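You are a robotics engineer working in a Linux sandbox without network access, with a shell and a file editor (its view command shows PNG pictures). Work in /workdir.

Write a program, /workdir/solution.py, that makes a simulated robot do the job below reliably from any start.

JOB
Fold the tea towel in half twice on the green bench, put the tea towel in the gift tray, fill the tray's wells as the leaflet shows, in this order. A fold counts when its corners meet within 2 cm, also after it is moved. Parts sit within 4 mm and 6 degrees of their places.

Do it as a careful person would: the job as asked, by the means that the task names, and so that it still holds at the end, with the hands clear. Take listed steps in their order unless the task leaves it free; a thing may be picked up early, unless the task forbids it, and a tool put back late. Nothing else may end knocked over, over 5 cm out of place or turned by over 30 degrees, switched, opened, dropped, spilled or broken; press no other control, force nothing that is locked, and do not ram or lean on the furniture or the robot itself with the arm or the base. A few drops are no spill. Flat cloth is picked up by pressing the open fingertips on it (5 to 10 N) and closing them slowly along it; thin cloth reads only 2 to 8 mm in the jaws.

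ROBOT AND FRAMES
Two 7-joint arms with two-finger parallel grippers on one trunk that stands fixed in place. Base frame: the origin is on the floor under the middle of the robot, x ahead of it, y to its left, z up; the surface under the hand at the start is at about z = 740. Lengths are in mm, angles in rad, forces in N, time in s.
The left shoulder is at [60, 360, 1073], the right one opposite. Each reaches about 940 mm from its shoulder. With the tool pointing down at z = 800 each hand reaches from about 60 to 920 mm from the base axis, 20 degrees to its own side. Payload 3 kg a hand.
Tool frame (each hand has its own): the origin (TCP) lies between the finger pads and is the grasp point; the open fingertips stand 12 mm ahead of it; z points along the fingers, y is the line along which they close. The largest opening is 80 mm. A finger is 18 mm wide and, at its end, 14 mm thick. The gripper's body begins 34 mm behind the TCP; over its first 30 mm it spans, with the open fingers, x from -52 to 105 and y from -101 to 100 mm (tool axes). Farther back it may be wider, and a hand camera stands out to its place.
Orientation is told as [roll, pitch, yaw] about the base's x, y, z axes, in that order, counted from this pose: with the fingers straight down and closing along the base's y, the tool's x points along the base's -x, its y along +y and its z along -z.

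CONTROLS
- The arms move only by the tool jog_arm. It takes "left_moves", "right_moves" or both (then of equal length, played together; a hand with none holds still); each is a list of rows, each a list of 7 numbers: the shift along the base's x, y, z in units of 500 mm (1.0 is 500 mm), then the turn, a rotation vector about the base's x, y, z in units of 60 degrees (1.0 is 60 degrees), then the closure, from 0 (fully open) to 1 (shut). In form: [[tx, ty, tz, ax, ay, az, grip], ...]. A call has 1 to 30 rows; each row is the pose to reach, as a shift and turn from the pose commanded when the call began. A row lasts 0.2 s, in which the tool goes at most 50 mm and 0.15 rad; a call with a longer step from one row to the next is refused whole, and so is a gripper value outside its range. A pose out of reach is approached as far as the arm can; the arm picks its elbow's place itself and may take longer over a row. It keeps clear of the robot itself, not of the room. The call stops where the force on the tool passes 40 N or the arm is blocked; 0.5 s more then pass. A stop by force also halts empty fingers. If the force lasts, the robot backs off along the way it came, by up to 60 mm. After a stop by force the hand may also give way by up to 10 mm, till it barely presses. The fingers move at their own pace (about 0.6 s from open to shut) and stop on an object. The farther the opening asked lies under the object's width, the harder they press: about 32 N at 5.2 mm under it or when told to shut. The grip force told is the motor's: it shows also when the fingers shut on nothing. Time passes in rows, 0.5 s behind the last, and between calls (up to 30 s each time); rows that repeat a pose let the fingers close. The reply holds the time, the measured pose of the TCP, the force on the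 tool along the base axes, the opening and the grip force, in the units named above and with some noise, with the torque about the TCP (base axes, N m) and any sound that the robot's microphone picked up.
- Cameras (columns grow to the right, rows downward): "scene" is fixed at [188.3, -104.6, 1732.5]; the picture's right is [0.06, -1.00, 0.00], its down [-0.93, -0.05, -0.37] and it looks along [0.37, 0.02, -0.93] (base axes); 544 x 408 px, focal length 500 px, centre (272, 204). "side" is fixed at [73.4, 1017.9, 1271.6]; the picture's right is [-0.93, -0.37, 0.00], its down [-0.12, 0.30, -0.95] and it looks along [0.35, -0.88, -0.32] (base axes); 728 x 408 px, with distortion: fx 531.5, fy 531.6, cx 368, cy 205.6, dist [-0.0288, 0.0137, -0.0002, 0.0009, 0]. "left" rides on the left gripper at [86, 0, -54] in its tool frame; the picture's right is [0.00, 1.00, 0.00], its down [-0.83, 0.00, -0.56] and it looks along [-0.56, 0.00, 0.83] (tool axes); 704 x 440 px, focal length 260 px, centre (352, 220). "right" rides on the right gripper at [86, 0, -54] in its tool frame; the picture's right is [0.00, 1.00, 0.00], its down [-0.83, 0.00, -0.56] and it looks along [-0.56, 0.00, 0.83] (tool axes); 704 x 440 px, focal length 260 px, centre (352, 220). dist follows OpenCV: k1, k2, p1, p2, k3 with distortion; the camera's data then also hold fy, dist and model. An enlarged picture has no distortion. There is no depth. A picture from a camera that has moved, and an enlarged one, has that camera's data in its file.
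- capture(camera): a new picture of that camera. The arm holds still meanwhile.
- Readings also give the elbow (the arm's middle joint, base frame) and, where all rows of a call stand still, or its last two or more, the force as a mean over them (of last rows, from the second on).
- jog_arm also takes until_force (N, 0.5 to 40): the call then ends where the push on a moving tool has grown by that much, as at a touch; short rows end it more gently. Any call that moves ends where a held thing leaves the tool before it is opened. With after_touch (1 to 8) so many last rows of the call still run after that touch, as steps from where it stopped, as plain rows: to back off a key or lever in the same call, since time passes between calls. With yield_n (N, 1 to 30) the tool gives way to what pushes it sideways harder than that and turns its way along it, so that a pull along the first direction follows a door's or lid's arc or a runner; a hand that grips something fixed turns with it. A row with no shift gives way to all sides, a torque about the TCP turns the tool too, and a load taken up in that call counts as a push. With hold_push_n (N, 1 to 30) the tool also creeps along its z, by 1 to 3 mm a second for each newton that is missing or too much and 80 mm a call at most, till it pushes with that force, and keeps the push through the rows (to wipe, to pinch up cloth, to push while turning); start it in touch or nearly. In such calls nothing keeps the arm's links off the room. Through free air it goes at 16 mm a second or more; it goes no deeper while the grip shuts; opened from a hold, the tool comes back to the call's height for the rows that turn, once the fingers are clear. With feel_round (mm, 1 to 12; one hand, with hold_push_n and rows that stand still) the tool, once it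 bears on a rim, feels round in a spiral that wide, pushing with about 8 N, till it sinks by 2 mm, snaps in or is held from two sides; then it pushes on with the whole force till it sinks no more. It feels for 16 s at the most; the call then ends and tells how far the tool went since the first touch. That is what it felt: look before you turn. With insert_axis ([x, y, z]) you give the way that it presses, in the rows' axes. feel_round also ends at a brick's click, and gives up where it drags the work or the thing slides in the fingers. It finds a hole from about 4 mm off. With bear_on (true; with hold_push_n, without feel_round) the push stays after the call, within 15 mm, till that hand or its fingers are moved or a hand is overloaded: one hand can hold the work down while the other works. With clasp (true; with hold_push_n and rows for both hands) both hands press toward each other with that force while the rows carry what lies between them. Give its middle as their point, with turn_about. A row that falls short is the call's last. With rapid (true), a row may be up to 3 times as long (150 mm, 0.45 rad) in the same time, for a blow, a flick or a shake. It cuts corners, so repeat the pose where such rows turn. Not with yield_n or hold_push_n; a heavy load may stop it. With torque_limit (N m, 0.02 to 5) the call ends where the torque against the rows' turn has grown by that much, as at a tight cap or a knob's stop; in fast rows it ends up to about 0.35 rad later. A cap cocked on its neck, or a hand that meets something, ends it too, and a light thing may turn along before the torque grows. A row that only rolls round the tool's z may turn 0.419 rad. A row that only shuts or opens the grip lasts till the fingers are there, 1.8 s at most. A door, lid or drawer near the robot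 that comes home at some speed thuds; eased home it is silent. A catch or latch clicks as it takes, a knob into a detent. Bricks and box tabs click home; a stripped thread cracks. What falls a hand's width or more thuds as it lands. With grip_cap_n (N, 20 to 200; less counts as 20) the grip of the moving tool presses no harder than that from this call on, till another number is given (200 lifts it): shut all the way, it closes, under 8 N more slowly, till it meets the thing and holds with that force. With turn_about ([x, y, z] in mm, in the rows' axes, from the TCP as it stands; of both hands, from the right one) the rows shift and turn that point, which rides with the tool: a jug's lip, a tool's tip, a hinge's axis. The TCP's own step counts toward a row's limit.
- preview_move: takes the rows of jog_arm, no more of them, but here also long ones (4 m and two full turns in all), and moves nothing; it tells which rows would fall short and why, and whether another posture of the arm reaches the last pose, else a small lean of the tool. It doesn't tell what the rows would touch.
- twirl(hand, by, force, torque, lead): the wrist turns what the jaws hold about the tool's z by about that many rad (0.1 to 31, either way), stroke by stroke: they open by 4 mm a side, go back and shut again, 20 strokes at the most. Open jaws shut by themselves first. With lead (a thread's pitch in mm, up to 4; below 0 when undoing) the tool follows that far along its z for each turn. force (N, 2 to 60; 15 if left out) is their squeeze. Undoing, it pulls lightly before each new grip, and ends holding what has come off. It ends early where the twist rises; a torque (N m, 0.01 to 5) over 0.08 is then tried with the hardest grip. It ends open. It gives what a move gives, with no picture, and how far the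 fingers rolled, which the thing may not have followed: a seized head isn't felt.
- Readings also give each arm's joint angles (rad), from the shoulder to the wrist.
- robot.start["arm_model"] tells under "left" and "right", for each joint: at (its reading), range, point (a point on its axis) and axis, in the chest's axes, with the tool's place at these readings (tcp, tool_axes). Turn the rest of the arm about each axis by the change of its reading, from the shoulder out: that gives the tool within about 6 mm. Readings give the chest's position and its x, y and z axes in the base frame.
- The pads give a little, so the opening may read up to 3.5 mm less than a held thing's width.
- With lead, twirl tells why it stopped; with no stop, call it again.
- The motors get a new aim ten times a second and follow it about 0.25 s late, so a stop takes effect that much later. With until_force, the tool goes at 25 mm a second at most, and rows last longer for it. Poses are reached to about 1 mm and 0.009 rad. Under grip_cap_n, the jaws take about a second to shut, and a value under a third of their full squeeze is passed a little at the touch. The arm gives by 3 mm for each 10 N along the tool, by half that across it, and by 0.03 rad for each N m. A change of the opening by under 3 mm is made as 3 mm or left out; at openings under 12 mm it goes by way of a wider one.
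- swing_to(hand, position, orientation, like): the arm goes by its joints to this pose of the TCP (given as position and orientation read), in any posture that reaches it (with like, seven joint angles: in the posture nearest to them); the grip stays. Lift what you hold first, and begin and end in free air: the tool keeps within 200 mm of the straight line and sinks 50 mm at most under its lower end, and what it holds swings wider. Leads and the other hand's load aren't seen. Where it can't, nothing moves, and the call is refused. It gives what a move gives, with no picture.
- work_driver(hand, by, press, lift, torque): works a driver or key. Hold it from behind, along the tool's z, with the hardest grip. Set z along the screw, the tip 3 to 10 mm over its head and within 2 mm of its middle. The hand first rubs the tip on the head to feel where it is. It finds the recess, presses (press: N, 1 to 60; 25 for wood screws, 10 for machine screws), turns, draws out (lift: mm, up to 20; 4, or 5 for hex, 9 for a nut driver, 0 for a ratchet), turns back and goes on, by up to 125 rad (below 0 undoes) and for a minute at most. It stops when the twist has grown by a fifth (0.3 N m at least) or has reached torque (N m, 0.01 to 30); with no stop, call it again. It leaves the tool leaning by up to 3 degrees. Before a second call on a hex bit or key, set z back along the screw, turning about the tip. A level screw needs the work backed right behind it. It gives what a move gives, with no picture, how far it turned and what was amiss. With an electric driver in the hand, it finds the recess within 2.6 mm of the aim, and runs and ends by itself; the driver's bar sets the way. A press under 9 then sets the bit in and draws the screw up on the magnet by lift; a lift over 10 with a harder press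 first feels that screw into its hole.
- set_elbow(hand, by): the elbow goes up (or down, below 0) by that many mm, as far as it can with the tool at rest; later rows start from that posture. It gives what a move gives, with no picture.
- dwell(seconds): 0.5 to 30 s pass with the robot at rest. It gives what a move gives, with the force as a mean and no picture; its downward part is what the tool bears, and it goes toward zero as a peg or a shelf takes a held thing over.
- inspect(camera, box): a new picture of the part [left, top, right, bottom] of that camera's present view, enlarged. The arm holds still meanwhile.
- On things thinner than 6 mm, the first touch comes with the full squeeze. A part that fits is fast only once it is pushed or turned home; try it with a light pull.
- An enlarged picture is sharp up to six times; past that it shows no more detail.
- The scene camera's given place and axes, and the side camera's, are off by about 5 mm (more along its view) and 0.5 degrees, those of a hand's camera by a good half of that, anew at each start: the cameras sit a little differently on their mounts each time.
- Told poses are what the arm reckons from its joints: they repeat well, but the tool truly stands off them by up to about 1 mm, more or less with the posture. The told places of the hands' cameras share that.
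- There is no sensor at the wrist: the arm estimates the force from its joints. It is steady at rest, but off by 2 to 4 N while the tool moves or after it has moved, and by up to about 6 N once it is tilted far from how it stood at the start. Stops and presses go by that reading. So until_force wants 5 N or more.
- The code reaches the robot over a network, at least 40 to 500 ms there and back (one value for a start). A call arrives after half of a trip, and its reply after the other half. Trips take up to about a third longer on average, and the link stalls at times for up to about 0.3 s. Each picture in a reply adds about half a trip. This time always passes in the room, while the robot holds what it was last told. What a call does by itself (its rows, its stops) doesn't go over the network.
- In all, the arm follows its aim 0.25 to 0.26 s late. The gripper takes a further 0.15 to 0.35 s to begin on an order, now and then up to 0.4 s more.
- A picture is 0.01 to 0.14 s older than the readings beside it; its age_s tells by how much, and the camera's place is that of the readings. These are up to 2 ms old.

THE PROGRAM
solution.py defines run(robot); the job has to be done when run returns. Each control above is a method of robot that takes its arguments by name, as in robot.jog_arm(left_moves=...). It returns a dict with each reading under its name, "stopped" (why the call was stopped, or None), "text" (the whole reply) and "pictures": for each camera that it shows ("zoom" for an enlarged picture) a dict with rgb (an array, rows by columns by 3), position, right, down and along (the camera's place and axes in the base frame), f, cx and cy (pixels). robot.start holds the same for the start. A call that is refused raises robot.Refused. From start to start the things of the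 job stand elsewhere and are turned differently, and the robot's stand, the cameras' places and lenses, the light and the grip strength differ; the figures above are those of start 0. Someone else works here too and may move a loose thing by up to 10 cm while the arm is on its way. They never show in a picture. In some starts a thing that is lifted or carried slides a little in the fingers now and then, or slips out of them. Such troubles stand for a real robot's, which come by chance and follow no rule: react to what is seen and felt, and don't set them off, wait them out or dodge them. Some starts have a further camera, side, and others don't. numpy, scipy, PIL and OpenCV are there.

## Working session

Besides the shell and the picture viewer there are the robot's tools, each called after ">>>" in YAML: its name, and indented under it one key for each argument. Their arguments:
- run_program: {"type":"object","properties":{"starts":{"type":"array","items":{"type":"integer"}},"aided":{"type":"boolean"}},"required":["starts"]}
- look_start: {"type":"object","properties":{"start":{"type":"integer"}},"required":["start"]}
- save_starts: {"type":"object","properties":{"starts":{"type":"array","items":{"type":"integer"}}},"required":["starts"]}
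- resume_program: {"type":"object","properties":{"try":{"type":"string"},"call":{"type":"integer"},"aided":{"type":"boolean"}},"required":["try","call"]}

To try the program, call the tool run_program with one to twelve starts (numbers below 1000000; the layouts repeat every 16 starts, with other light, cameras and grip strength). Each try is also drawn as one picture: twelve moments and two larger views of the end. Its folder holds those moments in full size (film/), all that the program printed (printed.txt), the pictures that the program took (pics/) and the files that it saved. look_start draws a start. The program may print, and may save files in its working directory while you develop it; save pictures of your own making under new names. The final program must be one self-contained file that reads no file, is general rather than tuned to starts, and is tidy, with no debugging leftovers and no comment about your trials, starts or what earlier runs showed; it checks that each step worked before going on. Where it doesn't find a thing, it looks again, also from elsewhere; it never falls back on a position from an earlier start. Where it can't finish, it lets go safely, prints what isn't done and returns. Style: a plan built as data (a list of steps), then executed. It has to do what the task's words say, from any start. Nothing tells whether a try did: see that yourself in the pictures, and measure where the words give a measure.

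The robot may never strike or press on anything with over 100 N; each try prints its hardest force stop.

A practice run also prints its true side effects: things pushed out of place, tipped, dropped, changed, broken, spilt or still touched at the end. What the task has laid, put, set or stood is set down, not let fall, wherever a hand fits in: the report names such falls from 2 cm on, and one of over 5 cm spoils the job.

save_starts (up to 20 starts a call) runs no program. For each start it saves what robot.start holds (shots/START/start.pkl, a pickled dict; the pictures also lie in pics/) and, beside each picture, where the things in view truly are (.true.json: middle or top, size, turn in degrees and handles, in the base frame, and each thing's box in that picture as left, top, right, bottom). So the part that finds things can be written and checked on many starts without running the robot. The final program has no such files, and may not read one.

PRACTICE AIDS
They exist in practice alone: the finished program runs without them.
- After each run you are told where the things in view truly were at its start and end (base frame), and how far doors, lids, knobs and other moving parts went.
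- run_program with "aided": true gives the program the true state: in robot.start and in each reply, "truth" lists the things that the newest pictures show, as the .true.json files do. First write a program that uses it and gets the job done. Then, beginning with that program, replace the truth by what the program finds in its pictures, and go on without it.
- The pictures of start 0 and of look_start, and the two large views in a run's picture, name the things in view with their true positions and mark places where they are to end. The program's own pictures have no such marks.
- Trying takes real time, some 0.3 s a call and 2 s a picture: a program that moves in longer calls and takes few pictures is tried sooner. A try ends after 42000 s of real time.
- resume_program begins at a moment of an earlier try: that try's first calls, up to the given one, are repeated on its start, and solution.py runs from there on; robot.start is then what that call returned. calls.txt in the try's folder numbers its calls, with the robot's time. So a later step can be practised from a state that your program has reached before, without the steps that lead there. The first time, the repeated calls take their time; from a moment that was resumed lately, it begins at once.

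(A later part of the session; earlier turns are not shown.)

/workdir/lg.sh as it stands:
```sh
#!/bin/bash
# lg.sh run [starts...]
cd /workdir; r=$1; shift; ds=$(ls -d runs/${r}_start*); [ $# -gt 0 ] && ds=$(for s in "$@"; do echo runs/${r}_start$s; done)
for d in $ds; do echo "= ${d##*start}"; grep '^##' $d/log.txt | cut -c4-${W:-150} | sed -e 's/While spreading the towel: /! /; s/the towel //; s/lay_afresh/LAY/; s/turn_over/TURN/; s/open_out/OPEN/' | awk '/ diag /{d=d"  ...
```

>>> run_program:
  starts: [48,49,50,51,52,53,54,55,56,57,58,59]
  aided: true

```text
start 48: the program ran to its end; ended at 1180 s after 428 calls; force stops 1, the hardest at 69 N; side effects: none; picture: runs/067_start48/film.png
truly, at the start (base frame, mm): tea towel middle [498.0, 166.0, 758.0], its own corners [[425.0, 120.0, 741.0], [477.0, 52.0, 741.0], [504.0, 241.0, 741.0], [437.0, 270.0, 742.0]], 26% lying open; green bench top [695.0, -50.0, 740.0], turned 90.0 degrees; gift tray top [500.0, -293.0, 744.0], turned 90.0 degrees; copper cup middle [760.0, -293.0, 770.0], turned -135.0 degrees; copper cup middle [707.0, -94.0, 770.0], turned 84.0 degrees; tea tin middle [729.0, -210.0, 775.0], turned -135.0 degrees; pocket flask middle [740.0, -417.0, 820.0], turned -178.0 degrees; gift tray middle [500.0, -330.0, 757.0], turned -90.0 degrees
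truly, at the end (base frame, mm): tea towel middle [527.0, 248.0, 742.0], its own corners [[667.0, 11.0, 746.0], [373.0, 70.0, 751.0], [376.0, 479.0, 753.0], [686.0, 463.0, 754.0]], 94% lying open; green bench top [695.0, -50.0, 740.0], turned 90.0 degrees; gift tray top [500.0, -293.0, 744.0], turned 90.0 degrees; copper cup middle [760.0, -293.0, 770.0], turned -135.0 degrees; copper cup middle [605.0, -622.0, 770.0], turned 81.0 degrees; tea tin middle [514.0, -624.0, 775.0], turned -138.0 degrees; pocket flask middle [394.0, -623.0, 820.0], turned -177.0 degrees

start 49: the program ran to its end; ended at 1152 s after 447 calls; force stops 0; side effects: none; picture: runs/067_start49/film.png
truly, at the start (base frame, mm): tea towel middle [582.0, 227.0, 761.0], its own corners [[524.0, 174.0, 741.0], [620.0, 85.0, 760.0], [581.0, 300.0, 741.0], [516.0, 327.0, 741.0]], 23% lying open; green bench top [695.0, 50.0, 740.0], turned 90.0 degrees; gift tray top [500.0, -193.0, 744.0], turned 90.0 degrees; copper cup middle [716.0, -289.0, 770.0], turned -160.0 degrees; copper cup middle [691.0, -25.0, 770.0], turned 61.0 degrees; tea tin middle [722.0, -112.0, 775.0], turned 131.0 degrees; pocket flask middle [613.0, 61.0, 820.0], turned 61.0 degrees; gift tray middle [500.0, -230.0, 757.0], turned -90.0 degrees; gift leaflet middle [940.0, -72.0, 873.0], turned -89.0 degrees; large mug box middle [990.0, -390.0, 840.0], turned -88.0 degrees
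truly, at the end (base frame, mm): tea towel middle [530.0, 305.0, 742.0], its own corners [[383.0, 540.0, 741.0], [704.0, 520.0, 747.0], [669.0, 75.0, 741.0], [369.0, 98.0, 752.0]], 97% lying open; green bench top [695.0, 50.0, 740.0], turned 90.0 degrees; gift tray top [500.0, -193.0, 744.0], turned 90.0 degrees; copper cup middle [716.0, -289.0, 770.0], turned -160.0 degrees; copper cup middle [479.0, -511.0, 770.0], turned 59.0 degrees; tea tin middle [379.0, -510.0, 775.0], turned 120.0 degrees; pocket flask middle [568.0, -511.0, 820.0], turned 59.0 degrees

start 50: the program ran to its end; ended at 1199 s after 436 calls; force stops 0; side effects: none; picture: runs/067_start50/film.png
truly, at the start (base frame, mm): tea towel middle [666.0, 248.0, 759.0], its own corners [[600.0, 189.0, 741.0], [662.0, 140.0, 741.0], [646.0, 372.0, 741.0], [665.0, 402.0, 741.0]], 25% lying open; green bench top [795.0, 50.0, 740.0], turned 90.0 degrees; gift tray top [600.0, -193.0, 744.0], turned 90.0 degrees; copper cup middle [806.0, -86.0, 770.0], turned -12.0 degrees; copper cup middle [777.0, 85.0, 770.0], turned -46.0 degrees; tea tin middle [791.0, -182.0, 775.0], turned -96.0 degrees; pocket flask middle [907.0, -266.0, 820.0], turned -160.0 degrees; gift tray middle [600.0, -230.0, 757.0], turned -90.0 degrees
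truly, at the end (base frame, mm): tea towel middle [664.0, 177.0, 745.0], its own corners [[793.0, -42.0, 741.0], [555.0, 7.0, 741.0], [503.0, 389.0, 741.0], [816.0, 389.0, 755.0]], 82% lying open; green bench top [795.0, 50.0, 740.0], turned 90.0 degrees; gift tray top [600.0, -193.0, 744.0], turned 90.0 degrees; copper cup middle [575.0, -519.0, 770.0], turned -10.0 degrees; copper cup middle [665.0, -518.0, 770.0], turned -47.0 degrees; tea tin middle [484.0, -520.0, 775.0], turned -96.0 degrees; pocket flask middle [907.0, -266.0, 820.0], turned -160.0 degrees

start 51: the program ran to its end; ended at 1178 s after 489 calls; force stops 0; side effects: none; picture: runs/067_start51/film.png
truly, at the start (base frame, mm): tea towel middle [570.0, 185.0, 756.0], its own corners [[531.0, 103.0, 741.0], [623.0, 82.0, 741.0], [521.0, 299.0, 741.0], [490.0, 235.0, 743.0]], 27% lying open; green bench top [795.0, 0.0, 740.0], turned 90.0 degrees; gift tray top [600.0, -243.0, 744.0], turned 90.0 degrees; copper cup middle [926.0, -311.0, 770.0], turned -48.0 degrees; copper cup middle [694.0, -3.0, 770.0], turned 41.0 degrees; tea tin middle [827.0, -456.0, 775.0], turned 28.0 degrees; pocket flask middle [841.0, -196.0, 820.0], turned 140.0 degrees; gift leaflet middle [1015.0, -8.0, 873.0], turned -87.0 degrees
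truly, at the end (base frame, mm): tea towel middle [595.0, 193.0, 747.0], its own corners [[497.0, 453.0, 760.0], [722.0, 264.0, 758.0], [499.0, -68.0, 746.0], [761.0, 105.0, 752.0]], 54% lying open; green bench top [795.0, 0.0, 740.0], turned 90.0 degrees; gift tray top [600.0, -243.0, 744.0], turned 90.0 degrees; copper cup middle [582.0, -567.0, 770.0], turned -47.0 degrees; copper cup middle [787.0, -490.0, 770.0], turned 43.0 degrees; tea tin middle [492.0, -567.0, 775.0], turned 27.0 degrees; pocket flask middle [714.0, -553.0, 820.0], turned 138.0 degrees

start 52: the program ran to its end; ended at 1151 s after 443 calls; force stops 3, the hardest at 66 N; side effects: none; picture: runs/067_start52/film.png
truly, at the start (base frame, mm): tea towel middle [423.0, 206.0, 757.0], its own corners [[384.0, 122.0, 741.0], [470.0, 91.0, 741.0], [375.0, 312.0, 741.0], [327.0, 231.0, 748.0]], 29% lying open; green bench top [595.0, 50.0, 740.0], turned 90.0 degrees; gift tray top [400.0, -193.0, 744.0], turned 90.0 degrees; copper cup middle [655.0, -164.0, 770.0], turned 138.0 degrees; copper cup middle [638.0, 12.0, 770.0], turned -98.0 degrees; tea tin middle [488.0, -8.0, 775.0], turned 15.0 degrees; pocket flask middle [665.0, -290.0, 820.0], turned -115.0 degrees; gift tray middle [400.0, -230.0, 757.0], turned -90.0 degrees; gift leaflet middle [842.0, -63.0, 873.0], turned -93.0 degrees; large mug box middle [890.0, -390.0, 840.0], turned -88.0 degrees
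truly, at the end (base frame, mm): tea towel middle [455.0, 362.0, 744.0], its own corners [[625.0, 149.0, 747.0], [389.0, 153.0, 741.0], [332.0, 576.0, 742.0], [560.0, 588.0, 755.0]], 80% lying open; green bench top [595.0, 50.0, 740.0], turned 90.0 degrees; gift tray top [400.0, -193.0, 744.0], turned 90.0 degrees; copper cup middle [655.0, -164.0, 770.0], turned 138.0 degrees; copper cup middle [452.0, -507.0, 770.0], turned -100.0 degrees; tea tin middle [360.0, -506.0, 775.0], turned 13.0 degrees; pocket flask middle [665.0, -290.0, 820.0], turned -115.0 degrees

start 53: the program ran to its end; ended at 1185 s after 435 calls; force stops 0; side effects: none; picture: runs/067_start53/film.png
truly, at the start (base frame, mm): tea towel middle [630.0, 260.0, 760.0], its own corners [[572.0, 206.0, 741.0], [625.0, 151.0, 745.0], [634.0, 377.0, 741.0], [561.0, 389.0, 741.0]], 26% lying open; green bench top [745.0, 0.0, 740.0], turned 90.0 degrees; gift tray top [550.0, -243.0, 744.0], turned 90.0 degrees; copper cup middle [668.0, 50.0, 770.0], turned -118.0 degrees; copper cup middle [748.0, -81.0, 770.0], turned 30.0 degrees; tea tin middle [806.0, 41.0, 775.0], turned -99.0 degrees; pocket flask middle [802.0, -286.0, 820.0], turned 8.0 degrees; gift tray middle [550.0, -280.0, 757.0], turned -90.0 degrees
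truly, at the end (base frame, mm): tea towel middle [593.0, 268.0, 743.0], its own corners [[600.0, 48.0, 743.0], [476.0, 46.0, 747.0], [450.0, 484.0, 741.0], [611.0, 492.0, 745.0]], 67% lying open; green bench top [745.0, 0.0, 740.0], turned 90.0 degrees; gift tray top [550.0, -243.0, 744.0], turned 90.0 degrees; copper cup middle [729.0, -581.0, 770.0], turned -122.0 degrees; copper cup middle [647.0, -584.0, 770.0], turned 27.0 degrees; tea tin middle [437.0, -584.0, 775.0], turned -118.0 degrees; pocket flask middle [526.0, -583.0, 820.0], turned 6.0 degrees

start 54: the program ran to its end; ended at 1166 s after 447 calls; force stops 0; side effects: none; picture: runs/067_start54/film.png
truly, at the start (base frame, mm): tea towel middle [489.0, 156.0, 758.0], its own corners [[401.0, 120.0, 741.0], [460.0, 44.0, 741.0], [519.0, 269.0, 741.0], [532.0, 320.0, 741.0]], 28% lying open; green bench top [695.0, -50.0, 740.0], turned 90.0 degrees; gift tray top [500.0, -293.0, 744.0], turned 90.0 degrees; copper cup middle [791.0, -47.0, 770.0], turned 67.0 degrees; copper cup middle [595.0, -81.0, 770.0], turned 21.0 degrees; tea tin middle [729.0, -365.0, 775.0], turned -179.0 degrees; pocket flask middle [743.0, -196.0, 820.0], turned 31.0 degrees; gift tray middle [500.0, -330.0, 757.0], turned -90.0 degrees
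truly, at the end (base frame, mm): tea towel middle [535.0, 247.0, 743.0], its own corners [[375.0, 460.0, 741.0], [693.0, 467.0, 750.0], [680.0, 17.0, 748.0], [369.0, 32.0, 751.0]], 93% lying open; green bench top [695.0, -50.0, 740.0], turned 90.0 degrees; gift tray top [500.0, -293.0, 744.0], turned 90.0 degrees; copper cup middle [694.0, -611.0, 770.0], turned 68.0 degrees; copper cup middle [602.0, -610.0, 770.0], turned 20.0 degrees; tea tin middle [393.0, -611.0, 775.0], turned 179.0 degrees; pocket flask middle [483.0, -611.0, 820.0], turned 32.0 degrees

start 55: the program ran to its end; ended at 1184 s after 473 calls; force stops 1, the hardest at 58 N; side effects: none; picture: runs/067_start55/film.png
truly, at the start (base frame, mm): tea towel middle [551.0, 345.0, 758.0], its own corners [[474.0, 295.0, 741.0], [547.0, 245.0, 741.0], [571.0, 463.0, 741.0], [491.0, 441.0, 748.0]], 27% lying open; green bench top [645.0, 100.0, 740.0], turned 90.0 degrees; gift tray top [450.0, -143.0, 744.0], turned 90.0 degrees; copper cup middle [656.0, -18.0, 770.0], turned 32.0 degrees; copper cup middle [499.0, 68.0, 770.0], turned -149.0 degrees; tea tin middle [680.0, -127.0, 775.0], turned 78.0 degrees; pocket flask middle [647.0, -230.0, 820.0], turned -120.0 degrees; gift tray middle [450.0, -180.0, 757.0], turned -90.0 degrees; large mug box middle [940.0, -340.0, 840.0], turned -88.0 degrees; gift leaflet middle [871.0, 72.0, 873.0], turned -81.0 degrees; large mug box middle [940.0, -450.0, 840.0], turned -91.0 degrees
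truly, at the end (base frame, mm): tea towel middle [478.0, 371.0, 745.0], its own corners [[557.0, 592.0, 752.0], [322.0, 550.0, 750.0], [340.0, 134.0, 752.0], [658.0, 181.0, 754.0]], 86% lying open; green bench top [645.0, 100.0, 740.0], turned 90.0 degrees; gift tray top [450.0, -143.0, 744.0], turned 90.0 degrees; copper cup middle [584.0, -470.0, 770.0], turned 30.0 degrees; copper cup middle [674.0, -471.0, 770.0], turned -152.0 degrees; tea tin middle [494.0, -471.0, 775.0], turned 77.0 degrees; pocket flask middle [373.0, -471.0, 820.0], turned -118.0 degrees

start 56: the program ran to its end; ended at 1161 s after 448 calls; force stops 0; side effects: none; picture: runs/067_start56/film.png
truly, at the start (base frame, mm): tea towel middle [589.0, 253.0, 759.0], its own corners [[551.0, 177.0, 741.0], [627.0, 156.0, 741.0], [574.0, 331.0, 741.0], [508.0, 360.0, 741.0]], 26% lying open; green bench top [745.0, 0.0, 740.0], turned 90.0 degrees; gift tray top [550.0, -243.0, 744.0], turned 90.0 degrees; copper cup middle [661.0, -60.0, 770.0], turned 137.0 degrees; copper cup middle [758.0, -225.0, 770.0], turned -139.0 degrees; tea tin middle [805.0, -10.0, 775.0], turned 116.0 degrees; pocket flask middle [778.0, -418.0, 820.0], turned 134.0 degrees; gift tray middle [550.0, -280.0, 757.0], turned -90.0 degrees; gift leaflet middle [988.0, -21.0, 873.0], turned -88.0 degrees
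truly, at the end (base frame, mm): tea towel middle [603.0, 262.0, 744.0], its own corners [[609.0, 34.0, 749.0], [505.0, 57.0, 741.0], [478.0, 491.0, 746.0], [606.0, 484.0, 748.0]], 65% lying open; green bench top [745.0, 0.0, 740.0], turned 90.0 degrees; gift tray top [550.0, -243.0, 744.0], turned 90.0 degrees; copper cup middle [560.0, -566.0, 770.0], turned 139.0 degrees; copper cup middle [758.0, -225.0, 770.0], turned -139.0 degrees; tea tin middle [650.0, -567.0, 775.0], turned 118.0 degrees; pocket flask middle [440.0, -567.0, 820.0], turned 133.0 degrees

start 57: the program ran to its end; ended at 1160 s after 479 calls; force stops 0; side effects: none; picture: runs/067_start57/film.png
truly, at the start (base frame, mm): tea towel middle [618.0, 42.0, 757.0], its own corners [[529.0, 1.0, 741.0], [578.0, -72.0, 741.0], [660.0, 151.0, 741.0], [642.0, 190.0, 741.0]], 26% lying open; green bench top [795.0, -100.0, 740.0], turned 90.0 degrees; gift tray top [600.0, -343.0, 744.0], turned 90.0 degrees; copper cup middle [803.0, -202.0, 770.0], turned -45.0 degrees; copper cup middle [733.0, -113.0, 770.0], turned -43.0 degrees; tea tin middle [883.0, -505.0, 775.0], turned 59.0 degrees; pocket flask middle [805.0, -439.0, 820.0], turned 115.0 degrees
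truly, at the end (base frame, mm): tea towel middle [658.0, 179.0, 744.0], its own corners [[623.0, -48.0, 744.0], [707.0, -22.0, 761.0], [665.0, 408.0, 745.0], [542.0, 392.0, 741.0]], 62% lying open; green bench top [795.0, -100.0, 740.0], turned 90.0 degrees; gift tray top [600.0, -343.0, 744.0], turned 90.0 degrees; copper cup middle [695.0, -663.0, 770.0], turned -43.0 degrees; copper cup middle [545.0, -588.0, 770.0], turned -42.0 degrees; tea tin middle [605.0, -663.0, 775.0], turned 80.0 degrees; pocket flask middle [485.0, -663.0, 820.0], turned 114.0 degrees

start 58: the program ran to its end; ended at 1239 s after 444 calls; force stops 2, the hardest at 64 N; side effects: none; picture: runs/067_start58/film.png
truly, at the start (base frame, mm): tea towel middle [442.0, 311.0, 760.0], its own corners [[369.0, 252.0, 741.0], [430.0, 189.0, 743.0], [471.0, 426.0, 741.0], [377.0, 399.0, 741.0]], 25% lying open; green bench top [645.0, 100.0, 740.0], turned 90.0 degrees; gift tray top [450.0, -143.0, 744.0], turned 90.0 degrees; copper cup middle [710.0, -24.0, 770.0], turned 68.0 degrees; copper cup middle [703.0, -132.0, 770.0], turned 119.0 degrees; tea tin middle [498.0, 54.0, 775.0], turned 158.0 degrees; pocket flask middle [541.0, 152.0, 820.0], turned -77.0 degrees; gift tray middle [450.0, -180.0, 757.0], turned -90.0 degrees
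truly, at the end (base frame, mm): tea towel middle [539.0, 359.0, 747.0], its own corners [[635.0, 137.0, 748.0], [398.0, 172.0, 753.0], [506.0, 545.0, 741.0], [650.0, 511.0, 765.0]], 72% lying open; green bench top [645.0, 100.0, 740.0], turned 90.0 degrees; gift tray top [447.0, -145.0, 744.0], turned 90.0 degrees; copper cup middle [470.0, -467.0, 770.0], turned 65.0 degrees; copper cup middle [703.0, -132.0, 770.0], turned 119.0 degrees; tea tin middle [379.0, -466.0, 775.0], turned 142.0 degrees; pocket flask middle [552.0, -456.0, 820.0], turned -78.0 degrees

start 59: the program ran to its end; ended at 1162 s after 456 calls; force stops 0; side effects: none; picture: runs/067_start59/film.png
truly, at the start (base frame, mm): tea towel middle [606.0, 225.0, 758.0], its own corners [[545.0, 158.0, 741.0], [632.0, 135.0, 741.0], [597.0, 332.0, 741.0], [502.0, 306.0, 742.0]], 28% lying open; green bench top [795.0, -50.0, 740.0], turned 90.0 degrees; gift tray top [600.0, -293.0, 744.0], turned 90.0 degrees; copper cup middle [757.0, -24.0, 770.0], turned 55.0 degrees; copper cup middle [896.0, -395.0, 770.0], turned 104.0 degrees; tea tin middle [797.0, -207.0, 775.0], turned 108.0 degrees; pocket flask middle [798.0, -325.0, 820.0], turned 95.0 degrees
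truly, at the end (base frame, mm): tea towel middle [668.0, 170.0, 747.0], its own corners [[549.0, 392.0, 742.0], [799.0, 382.0, 756.0], [785.0, -55.0, 743.0], [548.0, -42.0, 758.0]], 77% lying open; green bench top [795.0, -50.0, 740.0], turned 90.0 degrees; gift tray top [600.0, -293.0, 744.0], turned 90.0 degrees; copper cup middle [692.0, -615.0, 770.0], turned 44.0 degrees; copper cup middle [896.0, -395.0, 770.0], turned 104.0 degrees; tea tin middle [603.0, -616.0, 775.0], turned 106.0 degrees; pocket flask middle [484.0, -615.0, 820.0], turned 95.0 degrees
```

```bash
cd /workdir && W=130 ./lg.sh 067 48 49 50 51 52 53
```

```text
= 48
#43  lower pocket flask 0.7 up7
#64  lower tea tin 0.7 up7
#85  lower copper cup 0.2 up7
#102 swing right [ 1.1  0.3 -0.1  1.6  0.   1.3  1. ]
#103 start 250x245 a28 k3.1 N300 F259 R234 L247 z[0,1,0,0] 
#137 swing left [ 1.6  0.2 -1.1  1.4  0.2  1.6  2.1] p[4.6,2.7] d418
#167 swing left [-0.7 -0.3 -0.   2.4 -0.   1.1 -0.7] p[2.5,2.5] d510 p[3.8,2.5]
#168 OPEN 454x270 a70 k2.7 N51 F25 R140 L111 z[0,0,0,8] 
#181 LAY 458x318 a89 k2.7 N42 F19 R61 L12 z[0,0,10,0]  p[2.5,2.9]
#193 TURN 461x236 a71 k2.8 N9 F6 R206 L196 z[15,3,3,2]  p[2.5,1.5]
#201 ! is not between the fingers.
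#208 LAY 461x228 a70 k2.9 N25 F10 R204 L199 z[15,10,8,2] 
#222 LAY 454x324 a95 k2.4 N32 F-0 R23 L4 z[9,11,0,7]  p[2.7,3.4]
#233 TURN 461x239 a69 k2.6 N23 F19 R215 L205 z[0,0,19,11]  p[2.5,2.5]
#246 swing left [-0.7 -0.3 -0.   2.4 -0.   1.1 -0.7] p[2.5,2.5]
#247 LAY 458x316 a92 k2.7 N26 F17 R44 L21 z[0,0,0,0] 
#252 ! the left hand stayed 210 mm short: stopped in row 3 (right hand): the held thing left the  p[2.5,8.4]
#265 swing right [ 1.1  0.3 -0.1  1.6  0.   1.3  1. ]
#266 TURN 357x176 a32 k3.1 N303 F204 R267 L257 z[0,8,0,12] 
#275 swing left [-1.4 -0.6  1.5  1.4  0.6  1.7 -1.3]
#282 ! the right hand stayed 72 mm short: None.
#287 swing left [-0.7 -0.3 -0.   2.4 -0.   1.1 -0.7]
#290 OPEN 417x223 a40 k3.0 N244 F296 R69 L160 z[7,0,0,0] 
#299 swing left [-1.4 -0.4  1.7  1.4  0.4  1.6 -1.2]
#308 ! is not between the fingers.
#313 swing left [-0.7 -0.3 -0.   2.4 -0.   1.1 -0.7]
#316 OPEN 340x246 a36 k1.8 N233 F314 R113 L191 z[6,2,16,0] 
#325 swing left [ 0.6  0.1  0.1  1.5 -0.   1.6 -0.9]
#355 swing left [-0.7 -0.3 -0.   2.4 -0.   1.1 -0.7] p[2.3,5.9] d491 p[4.2,2.5]
#356 OPEN 447x301 a79 k2.5 N11 F39 R86 L83 z[0,0,0,3] 
#365 ! is not between the fingers.
#372 LAY 452x288 a77 k2.6 N8 F32 R87 L77 z[0,0,0,2] 
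#386 swing left [-0.7 -0.3 -0.   2.4 -0.   1.1 -0.7] p[2.5,2.9]
#387 LAY 460x322 a95 k2.6 N-3 F34 R55 L3 z[0,0,0,0] 
#398 TURN 462x251 a77 k2.8 N16 F-3 R175 L155 z[14,8,5,1]  p[2.3,2.5]
#407 ! is not between the fingers.
#414 LAY 457x244 a75 k2.9 N24 F1 R181 L161 z[14,7,4,1] 
#428 LAY 461x322 a97 k2.7 N41 F-2 R20 L10 z[10,12,5,13]  p[2.9,2.7]
#428 enough
= 49
#45  lower tea tin 7.1 up7
#80  lower copper cup 0.2 up7
#115  lower pocket flask -0.5 up7
#144 swing right [ 1.1  0.4 -0.   1.4  0.   1.3  1. ]
#145 start 275x200 a26 k2.9 N297 F227 R189 L250 z[0,0,12,0] 
#153 swing left [ 1.9  0.4 -1.7  1.6  0.4  1.6  1.8]
#181 swing left [ 1.4  0.  -0.8  1.6  0.   1.6 -1. ] p[3.0,3.0] d498
#216 OPEN 456x323 a89 k2.1 N6 F24 R54 L22 z[11,0,0,2]  p[2.4,3.0] d510 p[2.7,5.1]
#230 LAY 459x329 a100 k1.9 N-0 F3 R16 L-5 z[10,0,0,7]  p[2.4,2.7]
#241 TURN 460x255 a79 k2.1 N-4 F2 R161 L160 z[0,0,12,2]  p[2.4,2.7]
#249 ! the left hand stayed 384 mm short: stopped in row 3 (right hand): the held thing left the  p[2.7,1.6]
#257 LAY 386x249 a53 k2.2 N286 F421 R-25 L-27 z[12,2,23,0] 
#266 swing left [-0.3  0.   0.8  1.6  0.   1.6 -1. ]
#296 swing left [-1.3 -0.8  1.3  1.5  0.8  1.8  1.6] p[4.1,8.4] d325
#300 ! the right hand stayed 112 mm short: None.
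#305 swing left [-0.7 -0.3 -0.   2.4 -0.   1.1 -0.8]
#307 swing right [-0.2 -0.6  0.2  2.6  0.1  1.1 -0. ]
#309 swing right [ 1.1  0.4 -0.   1.4  0.   1.3  1. ]
#310 OPEN 462x146 a37 k2.7 N379 F392 R-47 L-54 z[0,0,2,2] 
#319 swing left [-0.3  0.   0.8  1.6 -0.   1.6 -1. ]
#346 swing left [-1.3 -0.8  1.3  1.5  0.8  1.8  1.6] p[3.8,3.0] d436
#376 swing left [-0.7 -0.3 -0.   2.4 -0.   1.1 -0.7] p[2.2,4.6] d495 p[2.7,2.4]
#377 swing right [ 1.1  0.4 -0.   1.4  0.   1.3  1. ]
#378 OPEN 450x308 a86 k2.3 N6 F70 R155 L13 z[0,5,7,11] 
#386 ! is not between the fingers.
#393 LAY 456x317 a86 k2.4 N22 F66 R152 L11 z[0,5,8,8] 
#401 ! is not between the fingers.
#408 swing right [ 1.1  0.4 -0.   1.4  0.   1.3  1. ]
#409 LAY 457x312 a86 k2.3 N27 F66 R154 L17 z[0,4,8,9] 
#422 LAY 459x327 a94 k2.2 N4 F15 R90 L-1 z[0,5,0,7]  p[2.4,4.1]
#433 TURN 476x247 a72 k2.7 N8 F4 R240 L154 z[14,4,11,5]  p[2.4,2.7]
#446 swing left [-0.7 -0.3 -0.   2.4 -0.   1.1 -0.7] p[2.4,2.4]
#447 LAY 459x329 a101 k2.4 N8 F4 R19 L-2 z[11,0,0,6] 
#447 enough
= 50
#43  lower tea tin -0.4 up7
#65  lower copper cup -0.7 up7
#86  lower copper cup 0.1 up7
#102 swing right [ 0.9  0.3 -0.1  1.6  0.   1.2  0.8]
#103 start 302x174 a26 k3.2 N261 F188 R241 L284 z[0,0,0,0] 
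#138 swing left [ 0.6  0.4  0.   1.1 -0.   1.4 -0.9] p[6.3,2.7] d385
#168 OPEN 440x307 a77 k2.3 N65 F10 R69 L91 z[0,0,0,0]  p[3.1,2.9] d510 p[3.1,2.7]
#181 swing left [-0.7 -0.3 -0.   2.4 -0.   1.1 -0.7] p[2.5,2.3]
#182 LAY 455x314 a86 k2.8 N13 F8 R51 L90 z[0,0,0,0] 
#193 TURN 464x229 a66 k2.4 N-5 F7 R201 L213 z[0,3,5,2]  p[8.2,3.1]
#201 ! is not between the fingers.
#208 LAY 454x216 a64 k2.4 N10 F11 R210 L216 z[0,1,6,3] 
#221 LAY 456x329 a99 k2.1 N17 F3 R-1 L5 z[0,0,0,11]  p[3.1,2.3]
#232 TURN 464x240 a74 k2.1 N-1 F9 R177 L191 z[1,0,4,4]  p[2.5,2.5]
#245 LAY 447x322 a91 k2.8 N5 F64 R2 L118 z[0,0,1,11]  p[2.3,2.9]
#256 TURN 456x256 a77 k2.2 N-3 F2 R166 L160 z[0,0,5,4]  p[2.1,2.3]
#264 ! is not between the fingers.
#271 LAY 461x242 a74 k2.3 N9 F4 R174 L169 z[0,0,6,4] 
#284 swing left [-0.7 -0.3 -0.   2.4 -0.   1.1 -0.7] p[3.4,3.1]
#285 swing right [ 0.9  0.3 -0.1  1.6  0.   1.2  0.8]
#286 LAY 459x329 a98 k2.0 N7 F2 R-2 L18 z[0,3,2,12] 
#297 TURN 463x250 a75 k2.1 N-4 F0 R159 L197 z[0,0,1,3]  p[2.5,2.7]
#305 ! is not between the fingers.
#312 LAY 465x239 a72 k2.1 N10 F5 R172 L203 z[1,0,1,3] 
#325 LAY 456x329 a96 k2.1 N19 F-2 R15 L2 z[9,0,0,8]  p[2.1,3.4]
#336 TURN 458x241 a73 k2.2 N-5 F3 R196 L179 z[0,2,6,3]  p[7.6,2.3]
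#344 ! is not between the fingers.
#351 LAY 463x231 a71 k2.1 N11 F5 R202 L188 z[0,1,5,3] 
#364 LAY 456x329 a99 k1.9 N10 F-2 R-3 L10 z[0,1,2,9]  p[3.1,3.1]
#372 swing left [ 0.6  0.4  0.   1.1 -0.   1.4 -0.9]
#400 swing left [ 0.6  0.4  0.   1.1 -0.   1.4 -0.9] p[2.9,4.0] d484
#436 OPEN 444x321 a86 k1.9 N64 F18 R77 L7 z[0,0,0,14]  p[3.6,2.7] d510 p[2.5,2.7]
#436 enough
= 51
#43  lower tea tin -0.4 up7
#63 Could not stand the parts clear of the folding place: the right hand stayed 274 mm short: out of reach.
#66  lower copper cup -0.4 up7
#92  lower copper cup -0.5 up7
#114  lower pocket flask 6.9 up7
#130 Could not stand the parts clear of the folding place: the right hand stayed 113 mm short: None.
#136 swing right [-0.2 -0.6  0.2  2.6  0.1  1.1 -0. ]
#157  lower copper cup 7.0 up7
#174 start 253x231 a30 k3.0 N379 F356 R117 L124 z[2,0,0,0] 
#189 ! is not between the fingers.
#196 OPEN 434x217 a36 k2.4 N93 F244 R203 L160 z[1,20,0,0] 
#229 ! the left hand stayed 184 mm short: stopped in row 4 (left hand): the held thing left the t p[2.8,4.8] d479 p[8.6,2.8]
#234 swing left [-0.7 -0.3 -0.   2.4 -0.   1.1 -0.7]
#243 swing right [ 0.8  0.2  0.   1.7 -0.   1.2  0.8]
#244 OPEN 374x154 a27 k3.0 N372 F208 R119 L218 z[0,0,12,0] 
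#261 ! has slipped out of the right hand. p[3.8,7.2]
#273 OPEN 293x176 a22 k3.2 N303 F392 R231 L264 z[1,1,0,0] 
#355 swing left [-0.7 -0.3 -0.   2.4 -0.   1.1 -0.7] p[4.8,3.6] d315 p[4.4,3.8] d355 p[2.2,3.0] d487
#356 OPEN 554x236 a53 k3.1 N-103 F304 R25 L4 z[3,0,0,13] 
#364 swing left [ 0.6  0.4  0.   1.2 -0.   1.3 -2.2]
#393 swing left [ 0.6  0.4  0.   1.2 -0.   1.3 -0.9] p[2.6,3.2] d449
#421 swing left [ 0.7  0.4  0.   1.2 -0.   1.3 -0.9] p[3.4,2.0] d409
#451 OPEN 446x302 a81 k2.4 N22 F19 R90 L71 z[0,0,0,12]  p[2.8,10.4] d487 p[2.6,10.6]
#464 swing left [-0.7 -0.3 -0.   2.4 -0.   1.1 -0.7] p[2.2,3.0]
#465 LAY 471x288 a82 k2.6 N71 F3 R80 L67 z[1,11,0,3] 
#476 TURN 459x209 a59 k2.6 N21 F49 R286 L242 z[0,0,5,1]  p[2.2,2.6]
#489 LAY 523x277 a54 k3.0 N-71 F286 R6 L26 z[5,19,11,17]  p[2.6,2.4]
#489 enough
= 52
#44  lower tea tin -0.1 up17
#66  lower copper cup -0.4 up10
#83 start 305x203 a31 k3.1 N356 F359 R120 L130 z[7,0,0,0] 
#120 swing left [ 0.6 -0.3 -0.   1.9 -0.   1.5 -1. ] p[3.7,3.0] d450
#149 OPEN 449x312 a84 k2.2 N20 F22 R53 L36 z[0,0,0,4]  p[2.9,2.4] d510 p[3.0,2.2]
#158 ! is not between the fingers.
#165 LAY 454x304 a86 k2.0 N23 F14 R32 L49 z[0,0,0,0] 
#179 LAY 466x313 a84 k2.1 N35 F-3 R19 L74 z[10,0,0,0]  p[2.9,3.3]
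#190 TURN 479x234 a66 k2.2 N-3 F9 R169 L253 z[0,7,5,3]  p[2.1,2.5]
#199 ! is not between the fingers.
#206 LAY 473x225 a64 k2.2 N9 F12 R175 L255 z[1,2,2,6] 
#214 ! the left hand stayed 352 mm short: stopped in row 3 (right hand): the held thing left the  p[3.0,1.5]
#220 swing left [-0.7 -0.3 -0.   2.4 -0.   1.1 -0.7]
#223 LAY 370x227 a42 k2.2 N170 F173 R164 L250 z[2,0,1,40] 
#259 OPEN 435x271 a40 k2.7 N281 F-3 R15 L71 z[6,0,9,1]  p[3.3,3.1] d510 p[3.1,3.1]
#268 swing left [ 0.6 -0.3 -0.   1.9 -0.   1.5 -1. ]
#296 swing left [ 0.5 -0.3 -0.   1.9 -0.   1.5 -1. ] p[3.5,5.3] d420
#329 OPEN 454x272 a71 k2.3 N43 F16 R81 L116 z[7,3,5,6]  p[2.7,3.7] d510 p[2.6,2.6]
#344 LAY 421x327 a83 k2.5 N59 F63 R118 L7 z[0,3,0,15]  p[2.4,7.1]
#351 ! is not between the fingers.
#358 swing right [ 1.1  0.5  0.   1.3 -0.   1.4  1.2]
#359 TURN 423x328 a84 k2.6 N69 F42 R116 L6 z[2,2,0,15] 
#371 TURN 476x233 a69 k2.7 N-7 F28 R206 L173 z[0,0,6,4]  p[3.1,2.6]
#380 ! is not between the fingers.
#387 LAY 463x232 a67 k2.6 N13 F32 R208 L180 z[2,0,6,4] 
#401 LAY 459x324 a96 k2.3 N19 F8 R13 L22 z[5,0,0,6]  p[1.7,3.2]
#413 TURN 456x223 a61 k2.2 N16 F12 R194 L243 z[0,5,6,1]  p[2.4,2.3]
#422 ! is not between the fingers.
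#429 LAY 456x214 a59 k2.0 N32 F12 R201 L241 z[0,6,6,1] 
#443 LAY 454x281 a82 k2.3 N23 F6 R84 L92 z[0,1,6,14]  p[3.7,6.9]
#443 enough
= 53
#43  lower tea tin -0.6 up12
#65  lower pocket flask -0.3 up7
#87  lower copper cup -0.2 up7
#111  lower copper cup 6.1 up7
#128 swing right [ 1.9  1.1 -1.6  1.4  1.1  1.7  0.4]
#129 start 272x210 a28 k3.0 N267 F224 R244 L246 z[0,0,4,0] 
#131 swing right [-0.2 -0.6  0.2  2.6  0.1  1.1 -0. ]
#172 OPEN 456x302 a89 k1.9 N-6 F18 R45 L40 z[0,0,17,2]  p[3.8,1.9] d502 p[2.6,3.8]
#185 swing right [ 0.9  0.3  0.   1.5 -0.   1.3  0.9] p[2.6,4.8]
#186 LAY 461x330 a101 k2.1 N6 F1 R6 L-1 z[9,0,17,10] FLAT
#194 {'left': ([165.5, 163. ]), 'right': ([166.5, 158.5])} [[16.5 15.5] [14.2 18. ]]
#199 Could not fold lengthwise: the left hand stayed 168 mm short: None. p[2.6,2.6]
#201 swing left [-0.7 -0.3 -0.   2.4 -0.   1.1 -0.7]
#204 LAY 474x166 a52 k2.3 N446 F439 R-132 L-129 z[12,2,18,0] 
#212 swing left [ 1.3  0.4 -1.   1.2  0.3  1.7  2. ]
#274 ! is not between the fingers. p[3.8,3.2] d425 p[4.2,5.8] d423
#281 swing right [ 0.9  0.3  0.   1.5 -0.   1.3  0.9]
#282 OPEN 450x174 a44 k3.3 N77 F106 R256 L309 z[3,3,9,0] 
#290 swing left [ 1.3  0.4 -1.   1.2  0.3  1.7  2. ]
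#300 ! has slipped out of the left hand. p[5.8,3.2]
#305 swing left [-0.7 -0.3 -0.   2.4 -0.   1.1 -0.7]
#314 OPEN 361x163 a26 k2.7 N164 F330 R211 L209 z[0,0,0,0] 
#350 swing left [ 0.6  0.3  0.   1.2 -0.   1.6 -1. ] p[7.7,2.9] d427
#380 OPEN 453x316 a88 k2.3 N4 F40 R80 L9 z[0,0,0,1]  p[3.5,4.8] d510 p[3.2,3.2]
#388 ! is not between the fingers.
#393 swing left [-0.7 -0.3 -0.   2.4 -0.   1.1 -0.7]
#396 LAY 445x313 a88 k2.3 N15 F33 R62 L10 z[0,0,0,2] 
#409 LAY 453x322 a97 k2.3 N16 F-0 R28 L3 z[7,0,0,7]  p[2.6,3.2]
#420 TURN 463x249 a73 k2.0 N-2 F4 R195 L151 z[5,0,2,4]  p[2.6,2.9]
#428 ! is not between the fingers.
#435 LAY 460x241 a71 k2.0 N11 F6 R196 L159 z[6,0,2,4] 
#435 enough
```

```bash
cd /workdir && W=120 ./lg.sh 067 54 55 56 57 58 59 | grep -v ' lower ' | sed -e 's/swing \(left\|right\) \[[^]]*\]/sw/' | grep -v '^#[0-9]* sw$'
```

```text
= 54
#128 start 289x194 a29 k3.2 N354 F397 R87 L81 z[0,0,0,0] 
#163 sw p[2.1,2.9] d444
#193 sw p[2.5,7.4] d481 p[3.9,3.9]
#194 OPEN 427x297 a46 k2.3 N148 F68 R170 L44 z[0,3,14,9] 
#236 sw p[4.0,2.8] d471 p[4.1,2.8]
#237 OPEN 449x312 a81 k2.5 N66 F43 R18 L175 z[5,2,3,2] 
#248 TURN 461x254 a72 k2.1 N-0 F16 R160 L161 z[0,0,9,4]  p[2.8,2.6]
#257 ! is not between the fingers.
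#266 LAY 466x237 a70 k2.2 N15 F12 R172 L179 z[2,0,9,2] 
#280 LAY 463x327 a99 k2.1 N17 F1 R-2 L14 z[4,0,3,20]  p[2.4,2.1]
#291 TURN 462x242 a73 k2.1 N-4 F4 R174 L191 z[3,0,3,2]  p[2.3,2.8]
#300 ! is not between the fingers.
#309 LAY 465x230 a70 k2.0 N16 F11 R179 L196 z[5,0,2,2] 
#323 LAY 458x323 a94 k2.0 N20 F3 R18 L8 z[22,0,1,14]  p[2.9,3.3]
#334 TURN 457x239 a71 k2.1 N-2 F4 R189 L188 z[1,0,18,2]  p[2.6,2.5]
#348 sw p[2.3,2.3]
#349 LAY 459x325 a99 k2.0 N18 F-1 R2 L6 z[2,0,6,10] FLAT
#357 {'left': ([144.5, 170.2]), 'right': ([164. , 159.5])} [[18.5  6. ] [11.5 32.5]]
#359 Could not fold lengthwise: the pleats for the first fold are lopsided.
#366 LAY 458x320 a95 k2.0 N6 F5 R34 L7 z[2,0,5,10] 
#380 LAY 462x325 a98 k1.9 N27 F-2 R3 L6 z[1,0,8,11]  p[2.6,2.5]
#391 TURN 469x231 a67 k2.2 N-3 F4 R193 L239 z[0,0,4,2]  p[2.5,2.8]
#405 LAY 460x326 a93 k2.1 N13 F3 R-3 L63 z[0,1,5,12]  p[2.1,2.4]
#416 sw p[2.6,2.6]
#417 TURN 470x232 a67 k2.0 N6 F-0 R184 L253 z[1,0,8,2] 
#426 ! is not between the fingers.
#433 LAY 472x222 a64 k2.1 N18 F5 R193 L256 z[2,0,9,1] 
#447 LAY 457x331 a99 k2.1 N22 F-0 R9 L2 z[10,0,7,9]  p[2.8,3.7]
#447 enough
= 55
#128 start 297x188 a30 k3.0 N303 F231 R232 L237 z[0,7,0,0] 
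#140 ! the right hand stayed 104 mm short: None.
#149 OPEN 401x243 a47 k3.1 N146 F132 R183 L233 z[0,0,0,5] 
#218 OPEN 456x330 a80 k2.4 N92 F45 R142 L42 z[0,0,0,18]  p[3.6,6.8] d461 p[2.8,4.0] d487 p[2.4,3.2]
#225 ! the left hand stayed 368 mm short: stopped in row 3 (left hand): the held thing  p[6.8,2.6]
#238 LAY 222x166 a19 k3.2 N371 F407 R252 L247 z[0,0,4,2] 
#251 ! the right hand stayed 104 mm short: None.
#259 OPEN 273x168 a23 k3.1 N338 F407 R179 L199 z[12,1,8,0] 
#295 sw p[3.0,6.8] d412
#330 sw p[4.2,2.8] d510 p[3.6,3.2]
#331 OPEN 450x309 a84 k2.2 N19 F27 R60 L53 z[19,0,0,0] 
#346 LAY 458x323 a99 k2.5 N20 F8 R7 L14 z[0,0,1,8]  p[2.8,4.0]
#357 TURN 463x250 a78 k2.1 N4 F12 R157 L164 z[10,10,3,1]  p[2.4,2.4]
#366 ! is not between the fingers.
#373 LAY 462x247 a74 k2.3 N18 F19 R160 L170 z[11,10,5,0] 
#383 ! is not between the fingers.
#390 LAY 460x247 a74 k2.2 N21 F21 R163 L172 z[11,10,5,0] 
#404 LAY 463x325 a98 k2.4 N20 F16 R1 L8 z[12,8,1,12]  p[2.4,3.2]
#415 TURN 459x220 a65 k2.4 N22 F13 R198 L218 z[0,0,14,12]  p[2.4,2.4]
#425 ! is not between the fingers.
#433 LAY 459x216 a62 k2.3 N42 F16 R195 L218 z[0,0,15,12] 
#448 LAY 447x320 a91 k3.1 N46 F33 R3 L58 z[0,4,1,0]  p[2.2,3.8]
#459 TURN 456x236 a68 k2.8 N8 F24 R190 L238 z[8,20,2,2]  p[2.4,2.4]
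#473 LAY 453x329 a91 k2.9 N34 F27 R-1 L81 z[11,9,13,11]  p[2.2,2.8]
#473 enough
= 56
#102 start 284x202 a29 k3.1 N262 F267 R241 L248 z[0,0,0,0] 
#172 OPEN 450x314 a88 k2.2 N2 F9 R51 L57 z[0,2,2,0]  p[7.2,3.4] d382 p[2.3,2.7] d473 p[10.6,3.4]
#180 ! is not between the fingers.
#187 LAY 449x309 a90 k1.9 N9 F7 R31 L22 z[0,2,2,0] 
#201 LAY 454x324 a99 k2.6 N6 F16 R4 L23 z[1,8,5,0]  p[2.3,3.0]
#212 TURN 458x252 a74 k2.7 N12 F2 R161 L213 z[1,15,3,3]  p[2.7,2.7]
#226 LAY 458x325 a101 k2.8 N16 F0 R-1 L19 z[9,15,7,0]  p[2.3,2.3]
#237 TURN 466x250 a78 k1.9 N-4 F15 R158 L159 z[2,1,9,16]  p[2.7,2.7]
#251 LAY 459x329 a102 k2.9 N-1 F13 R-4 L10 z[2,0,1,0]  p[2.7,2.7]
#262 TURN 464x252 a79 k2.6 N9 F1 R160 L178 z[5,15,5,2]  p[2.7,2.7]
#276 sw p[2.3,2.7]
#277 LAY 454x320 a91 k2.8 N34 F49 R1 L92 z[6,18,4,2] 
#288 TURN 480x249 a70 k2.1 N-4 F8 R150 L236 z[0,0,11,19]  p[2.7,2.7]
#297 ! is not between the fingers.
#306 LAY 474x242 a67 k2.0 N11 F9 R157 L237 z[0,3,10,22] 
#320 LAY 460x330 a100 k3.0 N8 F13 R-1 L20 z[0,4,0,0]  p[2.3,9.9]
#331 TURN 457x252 a75 k2.6 N8 F2 R159 L204 z[6,15,3,4]  p[8.0,2.7]
#340 ! is not between the fingers.
#347 LAY 462x245 a73 k2.6 N20 F4 R159 L210 z[8,15,4,7] 
#361 sw p[3.0,3.0]
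#362 LAY 469x317 a90 k2.4 N56 F-1 R4 L33 z[9,11,3,6] 
#408 OPEN 465x327 a98 k2.0 N-1 F12 R28 L8 z[4,13,16,6]  p[2.7,2.7] d510 p[2.3,2.3]
#416 ! is not between the fingers.
#424 LAY 462x320 a97 k1.9 N13 F2 R25 L10 z[6,10,16,4] 
#437 LAY 459x315 a91 k2.4 N12 F12 R54 L7 z[9,0,19,5]  p[3.4,2.7]
#448 TURN 461x237 a70 k2.6 N15 F-0 R213 L192 z[0,5,8,7]  p[2.7,2.3]
#448 enough
= 57
#135 start 299x188 a29 k2.9 N362 F407 R82 L100 z[0,0,0,0] 
#170 sw p[6.1,3.0] d442
#200 OPEN 414x303 a76 k2.8 N79 F28 R136 L83 z[0,0,0,14]  p[3.0,3.0] d490 p[2.7,2.7]
#211 TURN 415x233 a52 k3.0 N166 F163 R258 L264 z[0,0,1,17]  p[2.3,3.0]
#248 sw p[3.0,3.0] d466
#276 sw p[2.7,3.8] d510
#310 OPEN 432x312 a84 k2.6 N29 F74 R112 L16 z[0,3,0,7]  p[6.5,3.0] d493 p[3.0,3.0]
#318 ! is not between the fingers.
#325 LAY 434x310 a83 k3.1 N28 F66 R93 L19 z[0,9,0,4] 
#338 sw p[2.7,3.4]
#339 LAY 465x325 a94 k2.3 N21 F11 R27 L11 z[16,14,0,17] 
#350 TURN 472x234 a70 k2.2 N4 F11 R190 L182 z[6,3,16,3]  p[3.0,8.7]
#359 ! has slipped out of the left hand. p[2.3,2.7]
#372 LAY 333x177 a26 k3.0 N186 F361 R114 L145 z[9,0,5,2] 
#416 OPEN 446x328 a88 k2.4 N26 F99 R38 L34 z[0,0,0,4]  p[2.7,2.7] d510 p[1.9,2.7]
#429 LAY 458x327 a98 k2.3 N14 F32 R32 L3 z[1,0,0,4]  p[3.0,3.0]
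#440 TURN 462x237 a73 k3.0 N25 F6 R211 L163 z[19,0,4,7]  p[2.7,2.7]
#448 ! is not between the fingers.
#455 LAY 460x228 a70 k3.2 N38 F10 R212 L169 z[18,0,5,9] 
#468 LAY 459x327 a98 k2.8 N32 F4 R25 L6 z[21,0,6,18]  p[3.4,3.0]
#479 TURN 470x229 a66 k2.6 N3 F18 R232 L196 z[3,0,20,4]  p[2.3,8.0]
#479 enough
= 58
#41 Could not stand the parts clear of the folding place: the copper cup is not between the fingers.
#134 start 291x186 a27 k3.2 N303 F209 R232 L222 z[0,0,2,0] 
#169 sw p[7.4,2.9] d381
#198 sw p[2.9,3.2] d510 p[2.9,3.2]
#199 OPEN 454x297 a81 k2.7 N34 F26 R153 L26 z[0,0,0,13] 
#213 LAY 457x311 a90 k3.2 N59 F34 R52 L20 z[0,0,3,7]  p[2.9,2.9]
#224 TURN 459x226 a68 k2.3 N2 F9 R229 L223 z[20,1,12,4]  p[2.6,2.6]
#233 ! is not between the fingers.
#240 LAY 459x214 a66 k2.5 N18 F10 R229 L227 z[19,1,12,9] 
#255 LAY 457x328 a99 k2.2 N13 F6 R7 L5 z[13,6,4,7]  p[2.9,1.9]
#266 TURN 462x220 a65 k2.1 N7 F5 R204 L258 z[0,1,16,3]  p[2.6,2.6]
#275 ! is not between the fingers.
#282 LAY 460x215 a61 k2.3 N14 F8 R205 L259 z[0,0,16,3] 
#296 LAY 460x325 a90 k2.9 N13 F16 R26 L74 z[0,3,0,8]  p[2.9,2.6]
#307 TURN 470x218 a65 k2.2 N4 F2 R238 L259 z[17,0,3,2]  p[2.6,2.6]
#316 ! is not between the fingers.
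#323 LAY 466x216 a63 k2.4 N15 F3 R236 L260 z[18,0,2,2] 
#337 LAY 468x323 a97 k2.5 N16 F-5 R21 L10 z[17,2,8,4]  p[3.5,2.9]
#348 TURN 470x218 a66 k2.2 N-6 F40 R204 L232 z[0,0,17,4]  p[2.6,2.6]
#362 LAY 464x305 a91 k2.2 N2 F2 R50 L37 z[0,0,0,8]  p[2.6,3.2]
#373 TURN 465x218 a63 k2.5 N19 F1 R225 L283 z[13,2,8,3]  p[2.6,2.6]
#382 ! is not between the fingers.
#391 LAY 467x208 a61 k2.5 N44 F6 R234 L281 z[18,1,10,3] 
#405 sw p[2.6,2.2]
#406 LAY 462x324 a88 k2.3 N18 F30 R8 L131 z[11,4,7,4] 
#443 sw p[2.6,2.6] d496 p[6.4,2.9]
#444 OPEN 431x287 a76 k2.7 N62 F76 R80 L172 z[12,0,7,24] 
#444 enough
= 59
#105 start 281x226 a30 k3.2 N296 F250 R230 L222 z[0,1,0,0] 
#140 sw p[4.6,2.3] d445
#168 ! is not between the fingers. p[3.0,2.7] d496
#177 OPEN 521x239 a54 k2.2 N-19 F236 R54 L84 z[0,48,0,13] 
#214 sw p[2.3,3.0] d466
#249 OPEN 474x305 a84 k2.1 N2 F19 R84 L43 z[1,3,1,0]  p[2.7,2.7] d510 p[3.0,2.3]
#262 LAY 461x324 a96 k3.0 N6 F33 R49 L1 z[20,0,0,8]  p[3.0,2.7]
#273 TURN 459x250 a73 k3.2 N19 F8 R221 L161 z[23,6,10,6]  p[2.3,2.7]
#281 ! is not between the fingers.
#288 LAY 458x242 a71 k3.2 N32 F7 R226 L174 z[23,8,9,7] 
#301 LAY 448x317 a87 k2.5 N6 F93 R81 L-0 z[4,10,5,0]  p[3.4,2.7]
#312 TURN 484x239 a63 k2.7 N5 F10 R240 L169 z[25,0,27,6]  p[2.7,2.3]
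#325 LAY 462x320 a96 k2.6 N-4 F24 R39 L65 z[1,0,0,3]  p[2.3,3.0]
#336 TURN 466x251 a77 k2.4 N8 F-3 R182 L160 z[20,6,8,4]  p[2.3,2.3]
#344 ! is not between the fingers.
#352 LAY 467x241 a74 k2.4 N18 F4 R181 L168 z[20,10,10,4] 
#365 LAY 460x319 a98 k2.3 N15 F-7 R10 L4 z[18,13,0,0]  p[3.4,3.0]
#376 TURN 463x238 a73 k2.0 N-8 F13 R177 L181 z[1,0,22,9]  p[2.7,2.3]
#389 sw p[2.7,2.7]
#390 LAY 457x325 a97 k3.0 N1 F30 R30 L67 z[14,0,0,0] 
#401 TURN 461x250 a75 k2.2 N8 F-1 R213 L160 z[17,7,13,5]  p[2.7,2.3]
#414 LAY 461x328 a101 k2.4 N16 F-6 R21 L2 z[18,12,0,8]  p[3.0,2.3]
#456 OPEN 447x306 a80 k2.1 N16 F13 R83 L70 z[17,1,2,15]  p[3.0,2.7] d502 p[2.7,3.0]
#456 enough
```

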